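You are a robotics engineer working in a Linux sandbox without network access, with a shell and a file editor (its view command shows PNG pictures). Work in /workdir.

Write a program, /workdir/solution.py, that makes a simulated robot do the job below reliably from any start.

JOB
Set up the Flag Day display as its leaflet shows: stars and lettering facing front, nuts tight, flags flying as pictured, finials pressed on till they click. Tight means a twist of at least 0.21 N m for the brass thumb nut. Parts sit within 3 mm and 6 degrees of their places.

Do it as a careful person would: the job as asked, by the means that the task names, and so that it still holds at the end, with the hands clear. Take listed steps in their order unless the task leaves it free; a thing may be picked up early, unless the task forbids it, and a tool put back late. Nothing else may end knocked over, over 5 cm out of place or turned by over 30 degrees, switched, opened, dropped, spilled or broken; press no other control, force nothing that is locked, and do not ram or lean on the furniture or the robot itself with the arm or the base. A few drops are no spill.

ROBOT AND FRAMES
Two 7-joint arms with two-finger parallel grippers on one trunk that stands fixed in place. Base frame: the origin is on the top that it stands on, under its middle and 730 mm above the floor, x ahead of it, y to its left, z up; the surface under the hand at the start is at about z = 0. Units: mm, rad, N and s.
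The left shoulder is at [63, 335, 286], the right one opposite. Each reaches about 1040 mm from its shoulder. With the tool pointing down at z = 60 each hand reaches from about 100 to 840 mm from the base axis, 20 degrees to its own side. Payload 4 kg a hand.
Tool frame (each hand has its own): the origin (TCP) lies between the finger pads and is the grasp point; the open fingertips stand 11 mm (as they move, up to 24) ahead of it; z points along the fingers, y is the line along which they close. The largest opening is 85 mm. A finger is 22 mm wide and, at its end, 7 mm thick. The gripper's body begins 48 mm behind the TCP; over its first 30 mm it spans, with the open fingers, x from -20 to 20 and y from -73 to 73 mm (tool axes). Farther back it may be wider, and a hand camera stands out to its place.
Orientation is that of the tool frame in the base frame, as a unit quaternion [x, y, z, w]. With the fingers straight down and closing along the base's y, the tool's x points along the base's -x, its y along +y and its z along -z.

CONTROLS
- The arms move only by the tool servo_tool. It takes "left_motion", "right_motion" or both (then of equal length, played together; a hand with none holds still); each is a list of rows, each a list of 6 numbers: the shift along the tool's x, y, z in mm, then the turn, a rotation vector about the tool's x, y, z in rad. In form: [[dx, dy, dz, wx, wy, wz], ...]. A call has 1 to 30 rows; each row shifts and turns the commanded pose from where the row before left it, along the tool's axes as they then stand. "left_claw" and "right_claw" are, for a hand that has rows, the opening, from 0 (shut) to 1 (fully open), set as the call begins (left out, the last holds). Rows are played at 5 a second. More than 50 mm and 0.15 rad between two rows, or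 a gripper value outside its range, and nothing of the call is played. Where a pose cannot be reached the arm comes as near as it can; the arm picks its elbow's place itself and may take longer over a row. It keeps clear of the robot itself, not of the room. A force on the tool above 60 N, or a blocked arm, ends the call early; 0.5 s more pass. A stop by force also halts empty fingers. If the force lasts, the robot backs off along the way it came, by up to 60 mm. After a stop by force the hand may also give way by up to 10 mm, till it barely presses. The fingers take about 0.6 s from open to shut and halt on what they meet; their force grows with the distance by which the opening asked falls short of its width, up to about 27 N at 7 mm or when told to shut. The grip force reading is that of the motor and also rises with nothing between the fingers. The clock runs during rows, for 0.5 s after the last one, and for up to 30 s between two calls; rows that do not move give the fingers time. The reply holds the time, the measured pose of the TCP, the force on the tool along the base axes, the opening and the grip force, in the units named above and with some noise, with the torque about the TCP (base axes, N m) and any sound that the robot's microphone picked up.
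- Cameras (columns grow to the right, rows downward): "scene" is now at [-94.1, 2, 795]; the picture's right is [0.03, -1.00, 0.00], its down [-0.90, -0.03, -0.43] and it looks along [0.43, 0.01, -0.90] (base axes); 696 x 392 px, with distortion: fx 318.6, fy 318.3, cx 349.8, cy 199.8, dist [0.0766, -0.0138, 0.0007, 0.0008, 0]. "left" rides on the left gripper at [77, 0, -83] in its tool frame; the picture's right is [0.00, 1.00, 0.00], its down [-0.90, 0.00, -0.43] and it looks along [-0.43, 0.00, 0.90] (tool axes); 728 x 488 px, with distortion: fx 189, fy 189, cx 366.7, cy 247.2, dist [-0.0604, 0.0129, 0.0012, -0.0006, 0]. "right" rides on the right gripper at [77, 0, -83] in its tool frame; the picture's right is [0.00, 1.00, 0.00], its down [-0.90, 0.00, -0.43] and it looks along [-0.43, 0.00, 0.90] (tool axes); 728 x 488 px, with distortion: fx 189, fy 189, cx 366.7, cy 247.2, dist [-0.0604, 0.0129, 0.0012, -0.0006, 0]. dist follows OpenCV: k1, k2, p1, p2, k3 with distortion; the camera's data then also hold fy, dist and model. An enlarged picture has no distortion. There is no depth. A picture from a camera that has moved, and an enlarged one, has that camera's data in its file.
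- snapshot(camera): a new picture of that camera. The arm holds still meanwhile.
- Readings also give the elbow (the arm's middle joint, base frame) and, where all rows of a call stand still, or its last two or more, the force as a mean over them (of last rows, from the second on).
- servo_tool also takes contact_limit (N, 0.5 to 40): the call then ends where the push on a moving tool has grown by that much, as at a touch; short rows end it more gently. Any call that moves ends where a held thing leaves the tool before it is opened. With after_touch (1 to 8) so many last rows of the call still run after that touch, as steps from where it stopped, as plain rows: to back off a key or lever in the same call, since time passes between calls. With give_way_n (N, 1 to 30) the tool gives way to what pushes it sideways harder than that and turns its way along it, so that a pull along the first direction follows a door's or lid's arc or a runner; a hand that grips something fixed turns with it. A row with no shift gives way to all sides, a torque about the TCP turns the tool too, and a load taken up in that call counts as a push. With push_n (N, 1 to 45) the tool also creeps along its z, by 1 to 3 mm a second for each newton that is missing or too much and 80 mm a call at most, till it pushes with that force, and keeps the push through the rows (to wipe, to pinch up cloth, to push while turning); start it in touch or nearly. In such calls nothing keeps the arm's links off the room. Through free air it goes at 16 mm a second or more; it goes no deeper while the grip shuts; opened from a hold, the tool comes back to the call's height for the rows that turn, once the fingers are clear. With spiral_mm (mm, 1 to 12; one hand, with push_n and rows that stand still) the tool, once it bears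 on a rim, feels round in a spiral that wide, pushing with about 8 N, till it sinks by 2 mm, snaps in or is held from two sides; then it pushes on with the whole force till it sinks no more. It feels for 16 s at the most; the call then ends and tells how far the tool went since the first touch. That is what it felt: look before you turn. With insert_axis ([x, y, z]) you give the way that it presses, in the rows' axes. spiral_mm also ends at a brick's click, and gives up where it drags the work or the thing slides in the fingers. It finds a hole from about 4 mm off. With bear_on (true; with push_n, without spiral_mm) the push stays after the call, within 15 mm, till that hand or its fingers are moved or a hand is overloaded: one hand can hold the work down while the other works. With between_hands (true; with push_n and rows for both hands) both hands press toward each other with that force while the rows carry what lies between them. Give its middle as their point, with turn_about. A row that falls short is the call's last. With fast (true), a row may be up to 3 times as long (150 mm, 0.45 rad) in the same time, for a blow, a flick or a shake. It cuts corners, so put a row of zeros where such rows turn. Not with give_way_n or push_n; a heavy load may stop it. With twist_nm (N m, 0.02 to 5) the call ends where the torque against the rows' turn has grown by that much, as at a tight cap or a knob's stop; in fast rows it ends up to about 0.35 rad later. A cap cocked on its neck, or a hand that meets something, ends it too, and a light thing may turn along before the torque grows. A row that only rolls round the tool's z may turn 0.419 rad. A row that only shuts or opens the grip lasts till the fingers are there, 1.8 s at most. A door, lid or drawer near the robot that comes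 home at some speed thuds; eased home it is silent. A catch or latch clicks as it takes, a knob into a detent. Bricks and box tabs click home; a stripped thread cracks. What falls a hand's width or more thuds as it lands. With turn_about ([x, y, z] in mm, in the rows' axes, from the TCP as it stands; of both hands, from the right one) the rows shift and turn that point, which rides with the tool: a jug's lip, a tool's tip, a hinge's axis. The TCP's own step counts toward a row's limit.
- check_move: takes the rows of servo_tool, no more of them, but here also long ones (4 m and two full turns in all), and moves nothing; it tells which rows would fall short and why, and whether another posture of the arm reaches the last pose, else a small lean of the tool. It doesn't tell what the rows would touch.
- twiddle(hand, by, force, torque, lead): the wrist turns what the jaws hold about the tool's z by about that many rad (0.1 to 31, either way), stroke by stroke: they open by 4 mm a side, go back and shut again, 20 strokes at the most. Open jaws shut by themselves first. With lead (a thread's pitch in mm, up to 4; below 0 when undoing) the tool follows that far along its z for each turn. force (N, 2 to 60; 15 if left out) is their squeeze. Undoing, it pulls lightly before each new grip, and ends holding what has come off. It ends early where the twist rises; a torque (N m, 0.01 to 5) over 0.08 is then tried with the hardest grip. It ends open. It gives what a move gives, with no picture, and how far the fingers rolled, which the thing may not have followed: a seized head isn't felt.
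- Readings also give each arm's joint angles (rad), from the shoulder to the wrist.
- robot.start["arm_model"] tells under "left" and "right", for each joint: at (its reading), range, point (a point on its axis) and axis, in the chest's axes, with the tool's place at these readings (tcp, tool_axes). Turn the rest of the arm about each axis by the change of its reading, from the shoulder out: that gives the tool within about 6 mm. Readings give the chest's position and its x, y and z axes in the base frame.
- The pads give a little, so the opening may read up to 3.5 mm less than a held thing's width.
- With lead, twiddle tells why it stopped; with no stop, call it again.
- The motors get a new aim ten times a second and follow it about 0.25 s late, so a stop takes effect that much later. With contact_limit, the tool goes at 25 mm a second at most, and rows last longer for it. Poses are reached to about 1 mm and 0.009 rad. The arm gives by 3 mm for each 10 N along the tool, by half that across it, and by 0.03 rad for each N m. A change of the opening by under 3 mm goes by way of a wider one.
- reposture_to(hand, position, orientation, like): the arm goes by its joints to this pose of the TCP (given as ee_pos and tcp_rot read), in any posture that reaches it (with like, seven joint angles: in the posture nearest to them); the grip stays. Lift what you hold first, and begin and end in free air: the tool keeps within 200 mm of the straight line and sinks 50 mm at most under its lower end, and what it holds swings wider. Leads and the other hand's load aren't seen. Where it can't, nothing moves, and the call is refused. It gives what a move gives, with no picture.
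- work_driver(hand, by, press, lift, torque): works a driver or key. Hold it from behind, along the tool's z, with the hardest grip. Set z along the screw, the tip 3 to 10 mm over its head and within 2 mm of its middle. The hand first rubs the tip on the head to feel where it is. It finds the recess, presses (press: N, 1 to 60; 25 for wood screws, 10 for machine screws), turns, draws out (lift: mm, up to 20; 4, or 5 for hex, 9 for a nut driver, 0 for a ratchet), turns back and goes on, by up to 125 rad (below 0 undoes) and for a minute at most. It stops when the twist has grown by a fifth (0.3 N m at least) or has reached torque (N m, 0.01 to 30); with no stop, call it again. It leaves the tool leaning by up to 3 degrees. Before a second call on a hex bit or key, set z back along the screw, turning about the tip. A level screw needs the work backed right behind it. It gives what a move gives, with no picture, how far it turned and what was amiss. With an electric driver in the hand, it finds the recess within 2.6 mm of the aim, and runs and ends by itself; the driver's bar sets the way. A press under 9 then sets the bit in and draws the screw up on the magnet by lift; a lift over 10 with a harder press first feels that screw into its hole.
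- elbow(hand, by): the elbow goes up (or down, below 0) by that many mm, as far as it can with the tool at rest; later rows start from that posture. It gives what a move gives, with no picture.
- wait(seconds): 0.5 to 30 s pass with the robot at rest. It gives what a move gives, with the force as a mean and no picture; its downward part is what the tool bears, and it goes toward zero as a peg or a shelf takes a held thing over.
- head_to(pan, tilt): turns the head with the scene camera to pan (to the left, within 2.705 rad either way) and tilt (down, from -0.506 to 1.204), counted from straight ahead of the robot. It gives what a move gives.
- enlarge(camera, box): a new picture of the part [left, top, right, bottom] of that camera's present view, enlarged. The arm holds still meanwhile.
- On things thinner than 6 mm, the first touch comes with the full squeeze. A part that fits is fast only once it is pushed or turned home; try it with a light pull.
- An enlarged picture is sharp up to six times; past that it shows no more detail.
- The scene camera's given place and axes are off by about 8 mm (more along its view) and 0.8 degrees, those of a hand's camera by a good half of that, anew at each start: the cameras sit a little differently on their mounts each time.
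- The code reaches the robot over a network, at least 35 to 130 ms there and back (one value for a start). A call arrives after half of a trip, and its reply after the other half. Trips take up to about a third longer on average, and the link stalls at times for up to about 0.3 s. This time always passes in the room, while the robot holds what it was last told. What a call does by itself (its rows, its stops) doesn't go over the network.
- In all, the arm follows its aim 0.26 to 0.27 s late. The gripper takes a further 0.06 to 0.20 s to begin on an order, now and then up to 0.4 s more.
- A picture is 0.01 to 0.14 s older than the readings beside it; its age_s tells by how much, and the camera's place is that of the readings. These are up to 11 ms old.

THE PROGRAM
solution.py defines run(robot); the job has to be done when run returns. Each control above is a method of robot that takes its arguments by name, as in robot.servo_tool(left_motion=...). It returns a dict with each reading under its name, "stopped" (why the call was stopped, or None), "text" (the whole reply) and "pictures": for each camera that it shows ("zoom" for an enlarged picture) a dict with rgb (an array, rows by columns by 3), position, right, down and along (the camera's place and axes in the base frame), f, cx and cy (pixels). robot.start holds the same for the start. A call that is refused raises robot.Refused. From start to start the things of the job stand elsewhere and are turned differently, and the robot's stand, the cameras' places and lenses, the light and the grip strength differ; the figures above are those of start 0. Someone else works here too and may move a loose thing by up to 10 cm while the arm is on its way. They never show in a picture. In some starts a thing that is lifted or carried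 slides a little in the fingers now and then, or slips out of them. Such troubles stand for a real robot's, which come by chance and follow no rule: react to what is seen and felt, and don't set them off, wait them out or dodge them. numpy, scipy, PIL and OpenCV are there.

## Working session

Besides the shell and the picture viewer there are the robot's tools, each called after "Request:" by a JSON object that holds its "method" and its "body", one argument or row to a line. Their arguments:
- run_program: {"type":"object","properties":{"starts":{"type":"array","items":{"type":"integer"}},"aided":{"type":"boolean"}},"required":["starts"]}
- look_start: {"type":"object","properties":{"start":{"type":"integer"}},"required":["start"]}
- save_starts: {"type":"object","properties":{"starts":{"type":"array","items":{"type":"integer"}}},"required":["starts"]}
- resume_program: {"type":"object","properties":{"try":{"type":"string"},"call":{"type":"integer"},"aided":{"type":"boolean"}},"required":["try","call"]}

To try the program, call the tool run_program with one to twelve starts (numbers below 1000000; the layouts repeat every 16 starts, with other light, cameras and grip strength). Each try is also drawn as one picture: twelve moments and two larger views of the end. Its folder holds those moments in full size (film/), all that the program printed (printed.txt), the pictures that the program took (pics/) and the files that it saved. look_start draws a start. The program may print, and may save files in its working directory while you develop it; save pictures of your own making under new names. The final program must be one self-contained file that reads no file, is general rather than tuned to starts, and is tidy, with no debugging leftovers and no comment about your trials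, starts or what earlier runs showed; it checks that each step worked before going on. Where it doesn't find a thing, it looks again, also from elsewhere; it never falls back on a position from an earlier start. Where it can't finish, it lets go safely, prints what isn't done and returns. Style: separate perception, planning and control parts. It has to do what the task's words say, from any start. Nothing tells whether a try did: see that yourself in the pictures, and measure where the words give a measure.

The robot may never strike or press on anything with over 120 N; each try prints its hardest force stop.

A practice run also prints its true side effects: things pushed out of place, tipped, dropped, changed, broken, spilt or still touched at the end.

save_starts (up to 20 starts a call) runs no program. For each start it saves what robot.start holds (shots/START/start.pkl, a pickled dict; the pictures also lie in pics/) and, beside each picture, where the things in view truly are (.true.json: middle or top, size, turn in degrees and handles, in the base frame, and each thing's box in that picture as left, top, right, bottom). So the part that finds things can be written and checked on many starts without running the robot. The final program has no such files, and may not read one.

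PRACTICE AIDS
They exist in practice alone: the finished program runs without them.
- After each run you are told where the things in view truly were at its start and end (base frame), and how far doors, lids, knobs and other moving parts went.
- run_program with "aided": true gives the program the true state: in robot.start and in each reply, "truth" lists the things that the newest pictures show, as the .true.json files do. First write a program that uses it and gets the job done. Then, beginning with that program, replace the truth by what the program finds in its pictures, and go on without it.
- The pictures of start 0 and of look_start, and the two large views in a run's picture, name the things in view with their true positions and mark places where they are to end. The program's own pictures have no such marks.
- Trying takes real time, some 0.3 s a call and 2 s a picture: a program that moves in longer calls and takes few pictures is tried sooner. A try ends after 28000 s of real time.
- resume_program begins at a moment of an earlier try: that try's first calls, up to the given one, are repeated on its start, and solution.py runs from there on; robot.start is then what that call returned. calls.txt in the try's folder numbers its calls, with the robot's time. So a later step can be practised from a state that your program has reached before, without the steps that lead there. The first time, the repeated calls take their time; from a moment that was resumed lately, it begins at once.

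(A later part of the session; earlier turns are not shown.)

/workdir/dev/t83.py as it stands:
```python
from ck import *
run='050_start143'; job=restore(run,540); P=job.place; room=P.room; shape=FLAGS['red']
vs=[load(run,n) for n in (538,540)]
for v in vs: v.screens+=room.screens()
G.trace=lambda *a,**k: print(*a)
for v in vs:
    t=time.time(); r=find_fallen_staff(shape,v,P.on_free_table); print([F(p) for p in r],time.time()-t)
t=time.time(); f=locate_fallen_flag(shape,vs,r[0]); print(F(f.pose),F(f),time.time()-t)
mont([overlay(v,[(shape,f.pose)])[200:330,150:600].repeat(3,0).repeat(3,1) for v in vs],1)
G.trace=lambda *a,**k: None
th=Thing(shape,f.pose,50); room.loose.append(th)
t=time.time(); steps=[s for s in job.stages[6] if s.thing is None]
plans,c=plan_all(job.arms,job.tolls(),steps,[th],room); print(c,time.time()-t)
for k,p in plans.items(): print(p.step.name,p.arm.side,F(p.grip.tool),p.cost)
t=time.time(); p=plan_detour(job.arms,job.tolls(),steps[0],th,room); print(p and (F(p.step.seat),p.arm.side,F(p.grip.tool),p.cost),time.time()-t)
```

```bash
cd /workdir; sed -n 1,420p src/e_job.py
```

```text
# ======================================================================================
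# The job
# ======================================================================================

def around(pose, points, margin):
    """The points as the pose carries them, spread out by the margin."""
    return np.vstack([carry(pose, points) + margin * way for way in np.vstack([np.eye(3), -np.eye(3)])])


def square(centre, half, top=0.0):
    return block((centre[0] - half, centre[0] + half), (centre[1] - half, centre[1] + half), (0, top))


class Workplace:
    """The robot at its table: gets the hands about and keeps what is known of the room up to date."""

    def __init__(self, robot):
        self.link = Link(robot)
        self.head, self.hands = Head(self.link), {side: Hand(self.link, side) for side in ("left", "right")}
        self.hand = None        # the hand that is at work; the other one is parked
        self.searches = 0       # how often a part has gone missing
        columns = [hand.arm.boxes(hand.posture)[0] for hand in self.hands.values()]
        self.room = Room(columns, min(-430.0, self.hands["right"].rightmost() - 12))

    # ---- Getting about ----

    def other(self, hand):
        return self.hands["left" if hand.side == "right" else "right"]

    def obstacles(self, hand=None):
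        other = self.other(hand or self.hand)
        return self.room.boxes() + other.arm.boxes(other.posture)

    def travel(self, goal, posture):
        self.hand.travel(goal, posture, self.obstacles())

    def park(self, hand):
        if np.abs(hand.posture - hand.arm.parked)[:6].max() > 0.1:
            hand.travel(hand.arm.forward(hand.arm.parked[None])[0][0], hand.arm.parked, self.obstacles(hand))

    def take_over(self, hand):
        """Brings that hand into play."""
        if self.hand is not hand:
            if self.hand:
                self.park(self.hand)
            self.hand = hand
        if not hand.calibrated:
            self.calibrate()

    def go_to_view(self, target, span, **wishes):
        """Brings a camera to where it sees the target: the working hand's or, if that cannot and is free, the other's."""
        first, second = self.hand, self.other(self.hand)
        for hand in [first, second] if first.calibrated and second.calibrated and not first.load else [first]:
            bulk, other = hand.bulk() if hand.load else hand_balls(FULL_OPENING), self.other(hand).arm
            tool, posture, cost = best_viewpoint(hand.arm, target, span, bulk, self.room.boxes() + other.boxes(other.parked), **wishes)
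            if np.isfinite(cost):
                if hand is second:
                    self.take_over(hand)
                if not hand.load:
                    hand.set_fingers(FULL_OPENING)
                return self.travel(tool, posture)
        raise Setback("no place to look from")

    # ---- Looking ----

    def look(self, points, screens=()):
        """A view from the working hand that knows what stands in the way."""
        fixed = TRUNK + [leaflet.boxes()[0] for leaflet in self.room.leaflets] + self.room.columns
        return self.hand.look(points, fixed + list(screens))

    def find_foot(self):
        """Finds the foot and the leaflets with the head's camera."""
        for pan in (-0.15, 0.3, -0.6):
            view = self.head.look(pan)
            leaflets = [Thing(LEAFLET, pose) for pose in find_leaflets(view)]
            view.screens = TRUNK + [box for hand in self.hands.values() for box in hand.arm.boxes(hand.posture)]
            view.screens += [leaflet.boxes()[0] for leaflet in leaflets]
            fits = [fit for _, fit in find_on_table(view, [standing(FOOT)], lambda point: 100 < point[0] < 650)]
            if fits and leaflets:
                self.room.foot, self.room.leaflets = Thing(FOOT, max(fits, key=lambda fit: fit.count).pose), leaflets
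                return
        raise Setback("the foot is not in sight")

    def calibrate(self):
        """Measures where the hand's camera really sits, and where the foot is, from views around the foot."""
        hand, foot, views = self.hand, self.room.foot, []
        span = max([260] + [box.corners()[:, 2].max() + 170 for box in boxes_of(self.room.mounted)])
        for offset, azimuth in ((0, -90), (-75, 180), (75, 180), (0, 90)):
            self.go_to_view(foot.pose[:3, 3] + offset * Y, span, azimuth=azimuth * DEG)
            if hand.camera.wood is None:
                hand.look()
            views.append(self.look(around(foot.pose, FOOT.points, 30), boxes_of(self.room.mounted)))
        guesses = [fit.pose for view in views[1:3] for _, fit in find_on_table(view, [standing(FOOT)])] if not self.room.mounted else []
        fit, mount = search_mount(views, hand.mount, [foot.pose] + sorted(guesses, key=lambda pose: distance(pose, foot.pose))[:2])
        for view in views:
            view.pose = view.tool @ mount
        pose = face_by_holes(FOOT, views, fit.pose) if not self.room.mounted else fit.pose
        if not fit.holds(0.6) or pose is None:
            raise Setback("the foot is not clear in the pictures")
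        fit, hand.mount = fit_mount(views, mount, pose)
        trace("calibrated", fit.pose, fit)
        hand.calibrated = True
        self.room.move_foot(fit.pose)

    def refind_display(self):
        """Looks from two sides whether the foot, with what is mounted on it, has been moved, and where to."""
        def refined(pose):
            for view, screens in zip(views, fixed):
                view.screens = screens + [box.moved(pose @ inverse(foot.pose)) for box in boxes_of(self.room.mounted)]
            return fit_on_table(FOOT, views, pose, 6)

        foot, views = self.room.foot, []
        span, asides = (320, (-0.7, 0.7)) if self.hand.load in (PLINTH, ARCH) else (400, (0.0,))    # these block the view ahead
        for azimuth in (-90, 90):
            self.go_to_view(foot.pose[:3, 3], span, azimuth=azimuth * DEG, asides=asides)
            views.append(self.look(square(foot.pose[:3, 3], 230), self.hand.load_boxes()))
        fixed, top = [view.screens for view in views], [foot, *self.room.mounted[:2]][-1]
        raised = (top.shape, shift(z=top.pose[2, 3]))
        found = [fit.pose for view in views for _, fit in find_on_table(view, [raised], lambda point: np.linalg.norm(point - top.pose[:3, 3]) < 170)]
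        found = [min((pose, pose @ turn(np.pi * Z)), key=lambda option: angle_between(option, top.pose)) for pose in found]
        fit = max((refined(pose @ inverse(top.pose) @ foot.pose) for pose in [top.pose] + found), key=lambda option: option.score)
        trace("display", inverse(foot.pose) @ fit.pose, fit, show=(views[0], FOOT, fit.pose))
        if fit.holds(0.7) and np.linalg.norm(carry(fit.pose, FOOT.points) - carry(foot.pose, FOOT.points), axis=1).max() > 2:
            self.room.move_foot(fit.pose)

    def on_free_table(self, point):
        behind = any(y > 0 and abs(x) < LEAFLET_HALF for x, y, _ in (carry(inverse(leaflet.pose), point) for leaflet in self.room.leaflets))
        near = 30 < point[0] < 720 and point[1] < self.room.foot.pose[1, 3] + 500
        return near and not behind and self.room.foot.boxes()[0].gaps(point) > 5

    def note(self, outline, fit, views):
        """Enters a loose part that was seen, or sharpens what is known of it."""
        thing = Thing(PLAQUE if outline is PLAQUE_IN_HOLDER else outline, fit.pose, fit.score, outline)
        if outline is ARCH:
            thing.pose = face_by_holes(ARCH, views, fit.pose)
        elif outline is PLAQUE_IN_HOLDER:
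            thing.pose = face_by_lettering(views, fit.pose) if fit.holds(0.85, 0.6) and fit.count > 22 else None
        elif outline is PLAQUE:
            faced = face_by_stars(views, fit.pose)
            thing.pose, thing.face_known = (fit.pose, False) if faced is None else (faced, True)
        if thing.pose is None:
            return
        same = [known for known in self.room.known(thing.shape) if np.linalg.norm(known.middle() - thing.middle()) < 16]
        if all(known.certainty < thing.certainty for known in same):
            self.room.loose = [known for known in self.room.loose if known not in same] + [thing]
            if outline is PLAQUE_IN_HOLDER:
                self.room.stands[HOLDER] = self.room.known(PLAQUE)[0].pose @ shift(z=-HOLDER_FLOOR)

    def overlook(self, centre, azimuth=None, half=170):
        """A view of the table around that spot."""
        self.go_to_view(centre * (1, 1, 0), 330, azimuth=azimuth)
        return self.look(square(centre, half), self.room.screens())

    def scan(self, centre):
        """Notes the parts that stand around that spot."""
        view = self.overlook(centre)
        for shapes in ([PLINTH], [ARCH], [NUT, FINIAL], [PLAQUE]):
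            for outline, fit in find_on_table(view, [standing(shape) for shape in shapes], self.on_free_table):
                trace("seen", outline.name, fit.pose, fit)
                self.note(outline, fit, [view])

    def examine(self, thing):
        """Looks from two sides how a loose part really lies; forgets it if it is not there."""
        shape, views = thing.shape, []
        flag = shape in FLAGS.values()
        across = unit(np.cross(Z, thing.pose[:3, 2]) if flag else thing.pose[:3, 1] * (1, 1, 0) + 0.2 * Y)
        try:
            for side in (across, -across):
                self.go_to_view(thing.middle(), 210 + shape.reach, side=side)
                views.append(self.look(around(thing.pose, shape.points, 85 if flag else 25), self.room.screens()))
        finally:
            self.room.loose.remove(thing)
        props = self.room.stand_boxes() + boxes_of(self.room.things())
        if flag:
            outline, fit = shape, locate_fallen_flag(shape, views, thing.pose)
        else:
            outline, fit = locate_loose(shape, views, thing.pose, self.room.stand_boxes(), props)
        if shape is PLAQUE and HOLDER in self.room.stands:
            slanted = locate_on_rim(views, self.room.stands[HOLDER])
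            outline, fit = (shape, slanted) if slanted.support > fit.support + 0.03 else (outline, fit)
        trace("examined", outline.name, fit.pose, fit, show=(views[0], outline, fit.pose))
        trace("examined", show=(views[1], outline, fit.pose))
        if fit.holds(0.62):
            self.note(outline, fit, views)

    def scan_rack(self):
        centre, views = self.room.foot.pose[:3, 3] - 270 * Y, []
        for dx in (90, -90):
            self.go_to_view(centre + (dx, 110, 100), 300, azimuth=-90 * DEG)
            views.append(self.look(square(centre, 190, 190), boxes_of(self.room.mounted)))
        rack = find_rack(views, np.arange(60, 620, 2.0), np.arange(centre[1] - 220, centre[1] + 150, 2.0))
        if len(filled_slots(views, rack)) < 3:      # too few staffs to tell where the rack stands
            rack = self.room.stands.get(RACK)
        if rack is None:
            raise Setback("the rack of flags is not in sight")
        slots = filled_slots(views, rack)
        trace("rack", rack, slots)
        self.room.loose = [thing for thing in self.room.loose if thing.shape not in FLAGS.values() or thing.certainty]
        self.room.loose += [Thing(FLAGS[RACK_ORDER[k]], rack @ rack_slot(k)) for k in slots]
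        self.room.stands[RACK] = rack
        beyond = RACK.moved(rack).corners()[:, 1].min() - BANNER_LENGTH
        edge = find_table_edge(views, np.arange(beyond - 250, beyond, 2.0))
        trace("edge", edge, beyond)
        self.room.right_limit = min(self.room.right_limit, beyond - 30 if edge is None else edge + 5)

    def spots_from(self, near):
        """Spots that cover the table, from that one outwards."""
        spots = [np.array([x, self.room.foot.pose[1, 3] + dy, 0.0]) for x, dy in product((190, 420), (-220, -20, 180, 380))]
        return [near] + sorted(spots, key=lambda spot: np.linalg.norm(spot - near))

    def survey(self):
        for hand in self.hands.values():
            self.park(hand)
        self.find_foot()
        with suppress(Setback):     # its camera is best measured while the foot is bare
            self.take_over(self.hands["left"])
        self.take_over(self.hands["right"])
        foot = self.room.foot.pose[:3, 3]
        for dx, dy in ((110, 0), (-130, 0), (-40, 250)):
            self.scan(foot + (dx, dy, 0))
        self.scan_rack()
        for spot in self.spots_from(foot + (-100, 100, 0))[:6]:
            if any(self.room.missing(shape, self.room.things()) for shape in KIT if shape not in FLAGS.values()):
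                with suppress(Setback):
                    self.scan(spot)
        for thing in self.room.things():
            trace(thing.shape.name, thing.pose, thing.certainty)

    def look_again(self, shape, near):
        """Looks for a missing part, from ever other sides: near that spot, and everywhere if there is no other one to go on with."""
        def unclaimed(point):
            return self.on_free_table(point) and all(np.linalg.norm((point - thing.middle())[:2]) > 12 for thing in self.room.loose)

        def likely_poses(spot, azimuth):
            if shape in FLAGS.values():
                return find_fallen_staff(shape, self.overlook(spot, azimuth, 250), unclaimed)
            found = find_on_table(self.overlook(spot, azimuth), ways_to_lie(shape), unclaimed)
            return [fit.pose for _, fit in sorted(found, key=lambda pair: -pair[1].score)[:2]]

        self.searches += 1
        if shape in FLAGS.values():
            self.scan_rack()
            if not self.room.missing(shape, self.room.things()):
                return
        known, spots = len(self.room.known(shape)), self.spots_from(near)
        itinerary = [(0.0, near), (2.0, near)] + ([] if known else list(product((0.0, 2.0), spots[1:])))
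        for azimuth, spot in itinerary:
            with suppress(Setback):
                for pose in likely_poses(spot, azimuth + self.searches):
                    trace("seen", shape.name, pose)
                    self.room.loose.append(Thing(shape, pose))
                    self.examine(self.room.loose[-1])
                    if len(self.room.known(shape)) > known:
                        return

    def sight_flag(self, step, finial=None):
        """Where the flag of that step really is and how its banner flies; None if it, or the finial on it, is not there."""
        flag = Thing(step.shape, sagged(step.goal(), SOCKET_DEPTH / 2))
        banner, normal = flag.boxes()[1], self.room.foot.pose[:3, 1]
        top = carry(flag.pose @ finial_seat(flag.shape.colour), FINIAL.points)
        screens = boxes_of(thing for thing in self.room.mounted if thing not in (step.thing, finial))
        best, needed = None, 0.45
        for attempt in range(3):
            if attempt or not self.hand.sees(np.vstack([banner.corners(), top]), normal):
                azimuth = (None, 90 * DEG, -90 * DEG)[attempt]
                self.go_to_view(banner.pose[:3, 3], 190 + 40 * attempt, azimuth=azimuth, across=normal, asides=(0.0, -0.8, 0.8))
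            view = self.look(np.vstack([around(flag.pose, flag.shape.points, 15), around(np.eye(4), top, 8), banner.corners()]), screens)
            fits = fit_crowned_staff(flag.shape, view, flag.pose) if finial else [fit_mounted_staff(flag.shape, view, flag.pose)]
            pose, agreement = find_banner(flag.shape, view, fits[0].pose)
            trace("flag", *fits, inverse(flag.pose) @ pose, agreement, show=(view, flag.shape, fits[0].pose))
            if all(fit.holds(0.4) for fit in fits) and agreement > needed:
                best, needed = pose, agreement
            if needed > (0.85 if finial else 0.45):
                break
        return best


class Handling:
    """Takes one part, in the working hand, from where it lies to the seat of its step."""

    def __init__(self, place, step):
        self.place, self.room, self.hand = place, place.room, place.hand
        self.step, self.shape = step, step.shape
        self.like = np.eye(4)       # how the part is to be turned in its seat, among the turns that are alike
        self.correction = np.eye(4)     # takes the seat to where the hand's camera sees it
        self.source = None          # the part as it lay
        self.grip = None            # the grip that was tried on it
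        self.taken_at = None        # the tool's pose when it took the part
        self.way_out = Z            # the way the hand came in

    def goal(self):
        return self.correction @ self.step.goal() @ self.like

    def offset(self):
        """Where the held part is, in the frame of its seat."""
        return inverse(self.goal()) @ self.hand.held

    def tool_for(self, offset):
        return self.goal() @ offset @ inverse(self.hand.in_hand)

    # ---- Taking and letting go ----

    def fetch(self, plan):
        hand, thing, grip = self.hand, plan.thing, plan.grip.tool
        hand.set_fingers(self.step.width + self.step.play)
        self.place.travel(plan.pick.hover, plan.pick.posture)
        self.room.loose.remove(thing)
        view = hand.look(around(thing.pose, self.shape.points, 12), boxes_of([self.room.foot] + self.room.mounted) + self.room.stand_boxes())
        if self.shape in FLAGS.values() and upright(thing.pose):
            view.screens += thing.boxes()[1:]
            fit, needed = fit_staff(self.shape, view, plan.pick.part, -150, 0.008), 0.55
        else:
            fit, needed = fit_on_table(thing.outline or self.shape, [view], plan.pick.part, 8), 0.62
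        trace("pick", self.step.name, plan.pick.part, fit, show=(view, self.shape, fit.pose))
        if not fit.holds(needed, 0.3 * (self.shape in (PLINTH, ARCH))) or distance(fit.pose, thing.pose) > 8:
            raise Setback(f"the part for the {self.step.name} is not where it was")
        self.room.loose = [other for other in self.room.loose if not thing.overlaps(other)]
        goal, self.way_out = fit.pose @ grip, unit(plan.pick.hover[:3, 3] - (plan.pick.part @ grip)[:3, 3])
        self.grip = plan.grip
        hand.feel_towards(goal, 6.0)
        if distance(hand.tool, goal) > 4:
            raise Setback(f"the fingers met something on their way to the part for the {self.step.name}")
        hand.squeeze()
        if not hand.holds(self.step.width):
            raise Setback(f"the fingers missed the part for the {self.step.name}")
        self.source, self.taken_at = replace(thing, pose=fit.pose), hand.tool
        hand.load, hand.in_hand = self.shape, frame((inverse(hand.tool) @ goal)[:3, 3] * (1, 0, 1)) @ inverse(grip)
        hand.move_by(self.source.way_out(), 10.0)

    def let_go(self):
        hand = self.hand
        under_banner = hand.load in FLAGS.values() and carry(inverse(hand.held), hand.pads)[2] < self.shape.height - BANNER_HEIGHT
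        hand.set_fingers(max(self.step.width, hand.opening) + 5)
        hand.load = None
        hand.move_by(HOVER * (-hand.tool[:3, 2] if under_banner else self.way_out))

    def put_back(self):
        """Sets the held part down where it was taken from."""
        back = Handling(self.place, self.step.towards(self.source.pose))
        back.hover()
        if back.step.entry > 1:
            back.enter(np.eye(4), 4.0)
        self.hand.feel_towards(frame(-8 * back.way_out) @ back.tool_for(LEVEL), 4.0, 1.5)
        back.let_go()
        self.room.loose.append(replace(self.source, pose=back.goal()))

    def set_down(self):
        """Lowers the part, as it is held, onto a free spot of the table."""
        hand, bulk = self.hand, self.hand.bulk()
        lowest = (carry(hand.tool, bulk[:, :3])[:, 2] - bulk[:, 3]).min()
        tools = np.array([shift(*(spot - hand.held[:3, 3])[:2], 30 - lowest) @ hand.tool for spot in self.room.free_spots()])
        costs, postures = rate(hand.arm, tools[:, None], bulk, self.place.obstacles())
        if not np.isfinite(costs.min()):
            raise DeadEnd(f"there is no room to set the {self.step.name} down")
        self.place.travel(tools[costs.argmin()], postures[costs.argmin()])
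        hand.feel_towards(shift(z=-45) @ hand.aim, 3.0, 2.0)
        self.way_out = Z
        self.let_go()

    # ---- Measuring ----

    def sight_held_staff(self):
        """Finds the held flag's staff in a close picture of its lower end; if that is not where it was, in a wide one first."""
        def locate(in_hand, margin, swing):
            screens = boxes_of(self.room.mounted) + [Box.spanning((-12, 12), (-6, 6), (-20, 24)).moved(hand.tool)]
            view = self.place.look(around(hand.tool @ in_hand, np.outer((0, 90), Z), margin), screens)
            fit = locate_held_staff(self.shape, view, view.tool @ in_hand, hand.pads, swing)
            trace("staff", inverse(view.tool @ hand.in_hand) @ fit.pose, fit, show=(view, self.shape, fit.pose))
            return view, fit

        hand = self.hand
        sights = [locate(hand.in_hand, 26, 35.0)]
        if not sights[0][1].holds(0.73, 0.33):
            wide, rough = locate(hand.in_hand, 75, 110.0)
            if distance(rough.pose, sights[0][1].pose) > 5:
                sights.append(locate(inverse(wide.tool) @ rough.pose, 26, 8.0))
        return max(sights, key=lambda sight: sight[1].support + sight[1].weakest)

    def measure_grip(self, slide=2.0):
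        """Measures how the part sits in the fingers; slide is how far it may have slid along its own z.
        Returns how far that is from what was thought."""
        hand, shape, before = self.hand, self.shape, self.hand.in_hand
        if not hand.holds(self.step.width):
            raise Setback(f"the {self.step.name} slipped out of the fingers")
        if shape in FLAGS.values():
            view, fit = self.sight_held_staff()
        else:
            view = self.place.look(around(hand.held, shape.points, 12), boxes_of(self.room.mounted))
            fit = locate_held(shape, view, view.tool @ hand.in_hand, hand.pads, slide)
        trace("in hand", inverse(view.tool @ hand.in_hand) @ fit.pose, fit, show=(view, shape, fit.pose))
        if fit.holds(0.5):
            hand.in_hand = inverse(view.tool) @ fit.pose
        return np.linalg.norm(carry(hand.in_hand, shape.points) - carry(before, shape.points), axis=1).max()

    def measure_base(self):
        """Measures the part that this one goes on, in the same pose of the hand. Returns whether it is plainly in its place."""
        if not self.step.base:
            return True
        base, seat = self.step.base.thing, self.step.goal()
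        screens = self.hand.load_boxes()
        screens += boxes_of(thing for thing in self.room.mounted if thing is not base and (base.shape is FOOT or thing.shape is not PLINTH))
        if base.shape in FLAGS.values():
            view = self.place.look(carry(seat, block((-25, 25), (-25, 25), (-60, 30))), screens + base.boxes()[1:])
            fit, play = fit_staff(base.shape, view, base.pose, SOCKET_DEPTH / 2, 0.003), 11.0
        else:
            view = self.place.look(around(base.pose, base.shape.points, 10), screens)
            fit, play = fit_pose(base.shape, [view], base.pose, base.pose, (1, 1, 0, 0, 0, 0.01), 4), 2.2
        trace("base", (inverse(seat) @ fit.pose @ inverse(base.pose) @ seat)[:3, 3], fit, show=(view, base.shape, fit.pose))
        near = distance(fit.pose @ inverse(base.pose) @ seat, seat) < play
        self.correction = fit.pose @ inverse(base.pose) if near and fit.holds(0.5) else np.eye(4)
        return near and fit.holds(0.65)

    def hover(self, tried=None):
        """Brings the held part over its seat, and measures both there."""
        doubted = False
        for _ in range(5):
            reach = plan_hover(self.hand.arm, self.step, inverse(self.hand.in_hand), self.place.obstacles(), tried)
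            self.like, self.way_out = inverse(self.step.goal()) @ reach.part, self.step.way_out()
```

```bash
cd /workdir; sed -n 420,816p src/e_job.py
```

```text
            self.like, self.way_out = inverse(self.step.goal()) @ reach.part, self.step.way_out()
            self.place.travel(reach.hover, reach.posture)
            moved = self.measure_grip()
            if self.taken_at is not None and self.shape in FLAGS.values() and moved < 4:
                self.source.pose = self.taken_at @ self.hand.in_hand
            self.taken_at = None
            if moved > 7:
                continue
            if self.measure_base() or doubted:
                return
            self.place.refind_display()
            doubted = True
        raise Setback(f"the {self.step.name} cannot be brought over its seat")

    # ---- Seating ----

    def enter(self, stance, depth, rounds=(2, 8, 14)):
        """Feels the held part, in that pose relative to its seat, into the seat's mouth and that much deeper.
        rounds tells how many spots are tried from one measuring to the next."""
        hand, mouth = self.hand, self.step.entry
        leeway = 12.0 if self.shape in (PLAQUE, *FLAGS.values()) else 5.0       # how far it may have slid in the fingers unseen

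        def tool_at(height):
            return self.tool_for(stance @ shift(*search.aim, height))

        for number, pecks in enumerate(rounds):
            if number:
                hand.move_by(18 * self.way_out)
                self.measure_grip(0.4)
                self.measure_base()
            search = HoleSearch()
            hand.feel_towards(tool_at(mouth + 3), 4.0)
            for peck in range(pecks):
                top = tool_at((inverse(stance) @ self.offset())[2, 3] + 1.5 * (peck > 0))
                rows = rows_between(hand.aim, top, 3.0) + [STILL] + rows_between(top, tool_at(mouth - depth - 2.5), 0.8)
                hand.play(rows[:29] + [STILL], contact_limit=3.0)
                *spot, height = (inverse(stance) @ self.offset())[:3, 3]
                trace("enter", search.aim, inverse(stance) @ self.offset())
                if not hand.holds(self.step.width):
                    raise Setback(f"the {self.step.name} slipped out of the fingers")
                if height < mouth - depth:
                    hand.in_hand = hand.in_hand @ shift(*-(spot + search.aim) / 2)
                    return
                if height > mouth + leeway:
                    raise Setback(f"something is in the way of the {self.step.name}")
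                search.missed_at(np.array(spot))
            if abs(mouth - height) > 0.9 and self.shape not in (PLINTH, ARCH):      # these two rock on their studs
                hand.in_hand = hand.in_hand @ shift(z=mouth - height)
        raise Setback(f"the {self.step.name} does not go in")

    def touch_off(self):
        """Touches the top of the stud beside the nut's bore, which tells how far the nut stands out of the fingers."""
        hand, mouth, beside = self.hand, self.step.entry, frame(4 * self.hand.tool[:3, 1])
        hand.feel_towards(beside @ self.tool_for(shift(z=mouth + 4)), 3.0)
        if not hand.press_towards(beside @ self.tool_for(shift(z=mouth - 6)), 2.5):
            raise Setback(f"the stud for the {self.step.name} is not felt")
        trace("touch off", self.offset())
        hand.in_hand = hand.in_hand @ shift(z=mouth - self.offset()[2, 3])
        hand.move_by(4 * self.way_out)
        self.measure_grip(0.1)

    def centre_by_feel(self):
        """Lifts a part that has caught on the studs' shoulders, and feels for the middle of its play on them."""
        hand, middle = self.hand, self.offset()[:3, 3] + 2 * Z

        def stop_towards(way):
            hand.feel_towards(self.tool_for(frame(middle + 3.5 * way)), 3.0, 0.5)
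            return self.offset()[:3, 3]

        hand.glide(self.tool_for(frame(middle)))
        for axis in (X, Y):
            middle += ((stop_towards(axis) + stop_towards(-axis)) / 2 - middle) @ axis * axis
        hand.in_hand = hand.in_hand @ shift(*-middle[:2])
        hand.glide(self.tool_for(shift(z=middle[2])))

    def stir(self, phase):
        """Moves a part that has caught to and fro, in ever other directions, while it bears lightly on what holds it up."""
        height, offsets = self.offset()[2, 3], []
        for beat in range(1, 29):
            size, course = min(1, (28 - beat) / 3), 0.13 * beat + phase
            sway = 1.2 * size * np.sin(beat * np.pi / 4) * np.array([np.cos(course), np.sin(course)])
            rocking = size * (0.01 * np.sin(0.33 * beat + phase) * Y + 0.02 * np.sin(0.55 * beat) * Z)
            offsets.append(shift(*sway, height - min(0.4 * beat, 1.0 + 0.04 * beat)) @ turn(rocking))
        self.hand.play(rows_through([self.hand.aim] + [self.tool_for(offset) for offset in offsets]))

    def slide_home(self):
        hand, on_studs = self.hand, self.shape in (PLINTH, ARCH)
        for attempt in range(10):
            if attempt % 2 and on_studs:
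                self.centre_by_feel()
            elif attempt:
                self.stir(1.9 * attempt)
            trace("stirred" if attempt else "down", self.offset())
            if self.offset()[2, 3] > 6:
                hand.feel_towards(self.tool_for(shift(z=3)), 5.0, 2.0)
            touched = hand.press_towards(self.tool_for(shift(z=min(self.offset()[2, 3], 0) - 6)), 4.0 + 0.5 * attempt)
            trace("home", self.offset())
            if self.offset()[2, 3] < -2.5:      # it has slid past its seat
                break
            leeway = min(2.5 + attempt * (0.5 if on_studs else 3.0), 9.0)       # it may have slid in the fingers unseen
            if touched and self.offset()[2, 3] < leeway:
                return
        raise Setback(f"the {self.step.name} does not come home")

    def slot_in(self):
        """Sets the plaque in with its held end first, and draws that end against the end of the slot."""
        hand, end = self.hand, np.sign(inverse(self.hand.in_hand)[0, 3]) * X

        def slanted(inset, height, angle):
            return frame((PLAQUE_HALF - inset) * end + height * Z) @ turn(angle * np.cross(Z, end)) @ frame(-PLAQUE_HALF * end)

        self.enter(slanted(6, 0, 6 * DEG), 4.0)
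        for height, angle, force in ((5, 6 * DEG, 4.0), (1, 0.0, 4.0), (-3, 0.0, 6.0)):
            inset = PLAQUE_HALF - carry(inverse(self.goal()) @ hand.aim @ hand.in_hand, PLAQUE_HALF * end) @ end
            hand.feel_towards(self.tool_for(slanted(inset + 0.5, height, angle)), force, 1.0)
            touched = hand.press_towards(frame((inset + 5) * self.goal()[:3, :3] @ end) @ hand.aim, 2.5)
            trace("drawn", self.offset())
        if not touched or self.offset()[2, 3] > 6:
            raise Setback(f"the {self.step.name} does not settle in its slot")

    def press_on(self):
        """Presses the finial on till it clicks: as it is held, and if it slides in the fingers, on its point."""
        hand, clicks = self.hand, self.place.link.clicks
        for depth, force in ((5.5, 11.0), (9.0, 14.0)):
            touched = hand.press_towards(self.tool_for(shift(z=-depth)), force)
            trace("pressed", force, self.offset())
            if self.place.link.clicks > clicks:
                return
        if not touched or np.linalg.norm(self.offset()[:3, 3]) > 2.5:
            raise Setback(f"the {self.step.name} does not go onto the staff")
        hand.set_fingers(self.step.width + 5)
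        hand.load = None
        for force in (16.0, 26.0):
            tips, over = hand.aim @ shift(z=fingertip(4)), self.goal() @ shift(z=FINIAL_HEIGHT + 12)
            hand.glide(frame(over[:3, 3] - tips[:3, 3]) @ hand.aim, 10.0)
            hand.set_fingers(4.0)
            hand.press_towards(frame(-26 * self.way_out) @ hand.aim, force)
            if self.place.link.clicks > clicks:
                return hand.move_by(12 * self.way_out)
        raise Setback(f"the {self.step.name} does not click")

    def screw_down(self):
        """Turns the nut, which is held on the start of its thread, stroke by stroke till it is tight."""
        hand, width, goal, lead = self.hand, self.step.width, self.goal(), THREAD_PITCH / (2 * np.pi)
        back, forth = free_roll(hand.arm, hand.posture, hand_balls(width + 9) + (0, 0, -3, 0), self.place.obstacles())
        trace("roll", back, forth)
        if forth - back < 0.7:
            raise Setback(f"no room to turn the {self.step.name}")
        first = [self.tool_for(shift(z=THREAD_LENGTH - 0.5 - lead * roll) @ turn(-roll * Z))
                 for roll in np.arange(0, min(forth, 3.0) + 0.01, 0.13)]
        hand.play(rows_through([hand.aim] + first))
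        turned = roll = 0.13 * (len(first) - 1)
        hand.load, seated = None, False
        for _ in range(int(75 / (forth - back)) + 3):
            height = 0.0 if seated else max(THREAD_LENGTH - lead * turned, 0.0)
            start = goal @ shift(z=height) @ turn(-back * Z) @ grip_at(2.3, 0, 0, 0, width).tool
            there = hand.aim @ turn((back - roll) * Z)
            hand.play([STILL] * 2 + rolling_rows(back - roll) + rows_between(there, start, 5.0), width + 8)
            if seated:
                hand.squeeze()
                twists = []
                for _ in range(int(min(2.4, forth - back) / 0.15)):
                    hand.play(rolling_rows(0.15), 0.0)
                    twists.append(-hand.reading("torque") @ hand.tool[:3, 2])
                trace("twists", np.array(twists))
                if max(twists) > TIGHT:
                    return
                roll, seated = back + 0.15 * len(twists), False
            else:
                reply = hand.play([STILL] * 3 + rolling_rows(forth - back, min(height, lead * (forth - back))), 0.0, twist_nm=0.16)
                roll = back + (-heading(inverse(goal @ turn(-back * Z)) @ hand.tool @ TOOL_DOWN) + 0.3) % (2 * np.pi) - 0.3
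                turned, seated = turned + roll - back, bool(reply["stopped"])
                trace("stroke", turned, hand.posture, hand.reading("elbow"))
                if not hand.holds(width):
                    raise Setback(f"the {self.step.name} is not on its stud")
        raise Setback(f"the {self.step.name} does not get tight")

    def insert(self):
        if self.shape is PLAQUE:
            self.slot_in()
        elif self.shape is NUT:
            self.touch_off()
            self.enter(np.eye(4), 1.3)
            self.screw_down()
        elif self.shape is FINIAL:
            if abs(self.hand.in_hand[1, 2]) > TIPPED:
                raise BadGrip(f"the {self.step.name} has tipped in the fingers")
            self.enter(np.eye(4), 3.0, rounds=(2, 2, 3))
            self.press_on()
        else:
            self.enter(np.eye(4), 6.0)
            self.slide_home()

    def turn_flag(self, plan, angle):
        """Turns a flag in its socket by its finial."""
        hand, finial = self.hand, plan.pick.part
        self.way_out = finial[:3, 2]
        hand.set_fingers(self.step.width + self.step.play)
        self.place.travel(plan.pick.hover, plan.pick.posture)
        hand.feel_towards(finial @ plan.grip.tool, 3.0)
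        if distance(hand.tool, finial @ plan.grip.tool) < 5:
            hand.squeeze()
        if hand.holds(self.step.width):
            hand.glide(finial @ turn(angle * Z) @ plan.grip.tool, 1.0)
        self.let_go()

    def back_out(self):
        """Draws the held part out of its seat, if it is in or near it."""
        x, y, height = self.offset()[:3, 3]
        if np.hypot(x, y) < 25 and -30 < height < self.step.entry + 15:
            self.hand.feel_towards(frame((self.step.entry + 20 - height) * self.way_out) @ self.hand.aim, 10.0)

    def seat(self):
        for attempt in range(4):
            try:
                if attempt == 2:
                    self.place.refind_display()
                self.hover(self.goal() if attempt else None)
                checkpoint(self.place, step=self.step, like=self.like)
                return self.insert()
            except Setback as setback:
                trace("setback while seating:", setback)
                if isinstance(setback, BadGrip) or not self.hand.load or not self.hand.holds(self.step.width):
                    raise
                self.back_out()
        raise Setback(f"the {self.step.name} cannot be seated")

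    def inspect(self):
        """Checks that the part sits in its place, and enters it as mounted; or else, if it is there at all, as loose."""
        goal = self.step.goal() @ self.like
        if self.shape in FLAGS.values():
            self.step.thing = Thing(self.shape, sagged(goal, SOCKET_DEPTH / 2))
            self.room.mounted.append(self.step.thing)
            try:
                pose = self.place.sight_flag(self.step)
            finally:
                self.room.mounted.pop()
                self.step.thing = None
        elif self.shape is FINIAL:
            pose = goal
        else:
            screens = boxes_of(thing for thing in [self.room.foot] + self.room.mounted if self.shape is not PLINTH)
            view = self.place.look(around(goal, self.shape.points, 12), screens)
            fit = locate_seated(self.shape, view, goal)
            trace("inspect", self.step.name, goal, fit, show=(view, self.shape, fit.pose))
            pose = fit.pose if fit.holds(0.3) else None
        true_state(self.place, self.step)
        if pose is None:
            raise Setback(f"the {self.step.name} is not seen in its place")
        askew = (inverse(goal) @ pose)[2, 3] > 2.8 or goal[:3, 2] @ pose[:3, 2] < np.cos(4.5 * DEG)
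        if askew and self.shape is not NUT and not self.step.retaken:
            trace("MISPLACED", inverse(goal) @ pose)
            self.step.retaken = True
            self.room.loose.append(Thing(self.shape, pose, np.inf))
            raise Setback(f"the {self.step.name} sits askew")
        if self.shape in FLAGS.values():
            goal = sagged(goal, SOCKET_DEPTH / 2) @ turn(heading(inverse(goal) @ pose) * Z)
        self.step.thing = Thing(self.shape, goal)
        self.room.mounted.append(self.step.thing)

    def break_off(self):
        """After a setback: frees the hand, and returns the spot near which the part should be."""
        hand = self.hand
        if self.grip:
            self.grip.cost += 0.15      # so that another one gets its turn
        if hand.load and hand.holds(self.step.width):
            try:
                self.put_back()
            except Setback as setback:
                trace("not put back:", setback)
                hand.feel_towards(shift(z=45) @ hand.aim, 10.0)
                self.set_down()
        else:
            hand.load = None
            hand.set_fingers(max(self.step.width, hand.opening) + 5)
            hand.feel_towards(frame(40 * self.way_out) @ hand.aim, 10.0)
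        return hand.tool[:3, 3] * (1, 1, 0)


class Job:
    """Goes through the leaflet's steps, and tries again after setbacks."""
    SETBACKS = 10       # in a row
    DETOURS = 16        # in all

    def __init__(self, robot):
        self.place = Workplace(robot)
        self.arms = [hand.arm for hand in self.place.hands.values()]
        self.foot, self.stages = leaflet_steps()
        self.handling = None
        self.last_spot = None       # where a part was last missed
        self.detours = 0

    def persist(self, action):
        for remaining in reversed(range(self.SETBACKS)):
            try:
                return action()
            except Setback as setback:
                trace("SETBACK", setback)
                if self.handling:
                    handling, self.handling = self.handling, None
                    self.last_spot = handling.break_off()
                if not remaining:
                    raise

    def do_one_of(self, steps):
        place, room, shape = self.place, self.place.room, steps[0].shape
        checkpoint(place)
        if room.missing(shape, room.things()) and (self.last_spot is not None or not room.known(shape)):
            place.look_again(shape, room.foot.pose[:3, 3] if self.last_spot is None else self.last_spot)
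        self.last_spot = None
        if not room.known(shape):
            raise DeadEnd(f"no part for the {steps[0].name} is to be found")
        things = room.known(shape)[:len(steps)]
        plan = plan_stage(self.arms, self.tolls(), steps, things, room) if things[0].face_known else None
        if plan is None:
            return self.make_ready(steps[0], things[0])
        handling = self.fetch(plan)
        handling.seat()
        handling.let_go()
        self.handling, self.last_spot = None, plan.step.goal()[:3, 3]
        handling.inspect()
        self.last_spot = None

    def fetch(self, plan):
        trace("plan", plan.step.name, plan.arm.side, plan.cost, plan.grip.tool, plan.step.goal())
        self.place.take_over(self.place.hands[plan.arm.side])
        self.handling = Handling(self.place, plan.step)
        self.handling.fetch(plan)
        return self.handling

    def make_ready(self, step, thing):
        """Moves or turns a part that cannot be seated from where it lies."""
        room = self.place.room
        plan = plan_detour(self.arms, self.tolls(), step, thing, room)
        self.detours += 1
        if self.detours > self.DETOURS:
            raise DeadEnd(f"the part for the {step.name} cannot be made ready")
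        if plan is None:
            room.loose.remove(thing)
            raise Setback(f"the part for the {step.name} cannot be got at")
        handling = self.fetch(plan)
        handling.source, handling.taken_at = replace(plan.thing, pose=plan.step.seat, outline=None), None
        handling.put_back()
        self.handling, self.last_spot = None, plan.step.seat[:3, 3]
        if not (step.shape in FLAGS.values() and upright(plan.step.seat)):
            self.place.examine(room.loose[-1])

    def do_all(self):
        if self.foot.thing is None:
            self.persist(self.place.survey)
            self.foot.thing = self.place.room.foot
        for steps in self.stages:
            while todo := [step for step in steps if step.thing is None]:
                self.persist(lambda: self.do_one_of(todo))
        checkpoint(self.place)
        for tolerance in STRAIGHT:
            if not any([self.persist(lambda: self.straighten(finial, tolerance)) for finial in self.stages[-1]]):
                return
        raise Setback("the flags do not stay straight")

    def straighten(self, finial, tolerance):
        """Looks how the flag under that finial flies and, if need be, turns it. Returns whether it had to."""
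        place, flag = self.place, finial.base
        pose = place.sight_flag(flag, finial.thing)
        if pose is None:
            raise Setback(f"the {flag.name} is not seen with its finial")
        flag.thing.pose = pose
        finial.thing.pose, twist = finial.goal(), flag.twist()
        trace("twist", flag.name, twist / DEG)
        true_state(place, flag)
        if abs(twist) < tolerance:
            return False
        plan = plan_regrip(self.arms, self.tolls(), finial, place.room)
        place.take_over(place.hands[plan.arm.side])
        self.handling = Handling(place, finial)
        self.handling.turn_flag(plan, -twist)
        self.handling, flag.thing.pose = None, pose @ turn(-twist * Z)
        return True

    def tolls(self):
        """What it costs to bring each hand into play."""
        return {side: 0.0 if hand is self.place.hand else 0.25 if hand.calibrated else 0.5 for side, hand in self.place.hands.items()}

    def undone(self):
        return [step.name for steps in self.stages for step in steps if step.thing is None]


def run(robot):
    job = Job(robot)
    try:
        job.do_all()
    except (Setback, DeadEnd) as reason:
        trace('STOPPED', reason)
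        print(f"Stopped, because {reason}. Not done: {', '.join(job.undone()) or 'the last check'}.")
    if job.place.hand and not job.place.hand.load:
        with suppress(Setback):
            job.place.park(job.place.hand)
```

```bash
cd /workdir/dev; sed -i 's/restore(run,540)/restore(run,535)/' t83.py; timeout 300 python3 t83.py 2>&1 | tail -20; grep -n "def staff_pose" -A 105 ../src/b_perception.py
```

```text
['<365.74 -342.61 4.00 | -90.00 0.00 89.48>'] 0.28441357612609863
['<218.55 -322.62 4.00 | -90.00 -0.01 -96.65>'] 0.2313365936279297
banner 0.9223387915089847
<370.43 -341.95 0.95 | 69.18 23.16 -112.38> fit[sup 0.99/0.98 n 86 v [-0.88 -1.1  -0.45] mr [10.9 -5.1  0. ] sd [0.48 0.81 0.84]] 9.063036918640137
[[inf]
 [inf]] 0.04613018035888672
None 0.9811110496520996
686:def staff_pose(shape, middle, axis):
687-    side = unit(np.cross(axis, Z + 1e-3 * X))
688-    return from_axes(middle, (side, np.cross(axis, side), axis)) @ shift(z=-shape.height / 2)
689-
690-
691-def staff_scores(shape, sights, middles, axes):
692-    """How much it looks as if staffs with these middles and axes were there, from 0 to 1. sights are (view, evidence) pairs."""
693-    marks = np.r_[np.linspace(-0.48, 0.48, 20), -0.53, 0.53] * shape.height
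694-    line, total = middles[:, None] + marks[:, None] * axes[:, None], 0
695-    for view, signed in sights:
696-        aside = 9 * unit(np.cross(axes, middles - view.eye))[:, None]
697-        on, left, right = (sample(signed, view.project(line + side * aside)) for side in (0, -1, 1))
698-        total += (on - (left + right) / 2)[:, :-2].mean(axis=1) / 2 - 0.05 * (1 + on[:, -2:].mean(axis=1))
699-    return total / len(sights)
700-
701-
702-def climb_to_staff(shape, sights, middle, axis, rise):
703-    """The best staff near that one, by ever narrower random tries; it may lie higher by about rise. Returns its pose and score."""
704-    random, tries = np.random.default_rng(0), 3000
705-    lines = np.r_[middle, axis] + random.normal(size=(tries, 6)) * (12, 12, rise, 0.1, 0.1, rise / 100)
706-    for _ in range(12):
707-        scores = staff_scores(shape, sights, lines[:, :3], unit(lines[:, 3:]))
708-        best = lines[np.argsort(-scores)[:tries // 30]]
709-        lines = random.multivariate_normal(best.mean(axis=0), 1.5 * np.cov(best.T), tries)
710-    return staff_pose(shape, best[0, :3], unit(best[0, 3:])), scores.max()
711-
712-
713-def find_fallen_staff(shape, view, allowed):
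714-    """The pose of the line in the picture that looks most like a staff lying on the table, in a list; empty if there is none."""
715-    signed, random = view.evidence(shape.colour), np.random.default_rng(0)
716-    pixels = random.permutation(np.argwhere(cv2.erode(signed, np.ones((3, 3))) > 0.2))[:1500, ::-1]
717-    spots = np.array([spot for pixel in pixels if allowed(spot := view.ground(pixel, STAFF_RADIUS))])
718-    if len(spots) < 5:
719-        return []
720-    middles, others = spots[random.integers(len(spots), size=(2, 20000))]
721-    axes = unit(others - middles)
722-    best = staff_scores(shape, [(view, signed)], middles, axes).argmax()
723-    pose, score = climb_to_staff(shape, [(view, signed)], middles[best], axes[best], 0.0)
724-    return [pose] if score > 0.35 else []
725-
726-
727-def locate_fallen_flag(shape, views, guess):
728-    """How a flag near that pose lies or leans, from views of two sides. The fit holds only if the banner is found too."""
729-    sights = [(view, view.evidence(shape.colour)) for view in views]
730-    start, _ = climb_to_staff(shape, sights, carry(guess, shape.middle), guess[:3, 2], 25.0)
731-    fit = fit_pose(shape, views, start, start @ frame(shape.middle), (2, 2, 3, 0.02, 0.02, 0), 3)
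732-    reversed_ = fit.pose @ shift(z=shape.height) @ turn(np.pi * X)
733-    fit.pose, agreement = max((find_banner(shape, view, pose) for view, pose in product(views, (fit.pose, reversed_))), key=lambda pair: pair[1])
734-    trace("banner", agreement)
735-    return fit if agreement > 0.45 else replace(fit, count=0)
```

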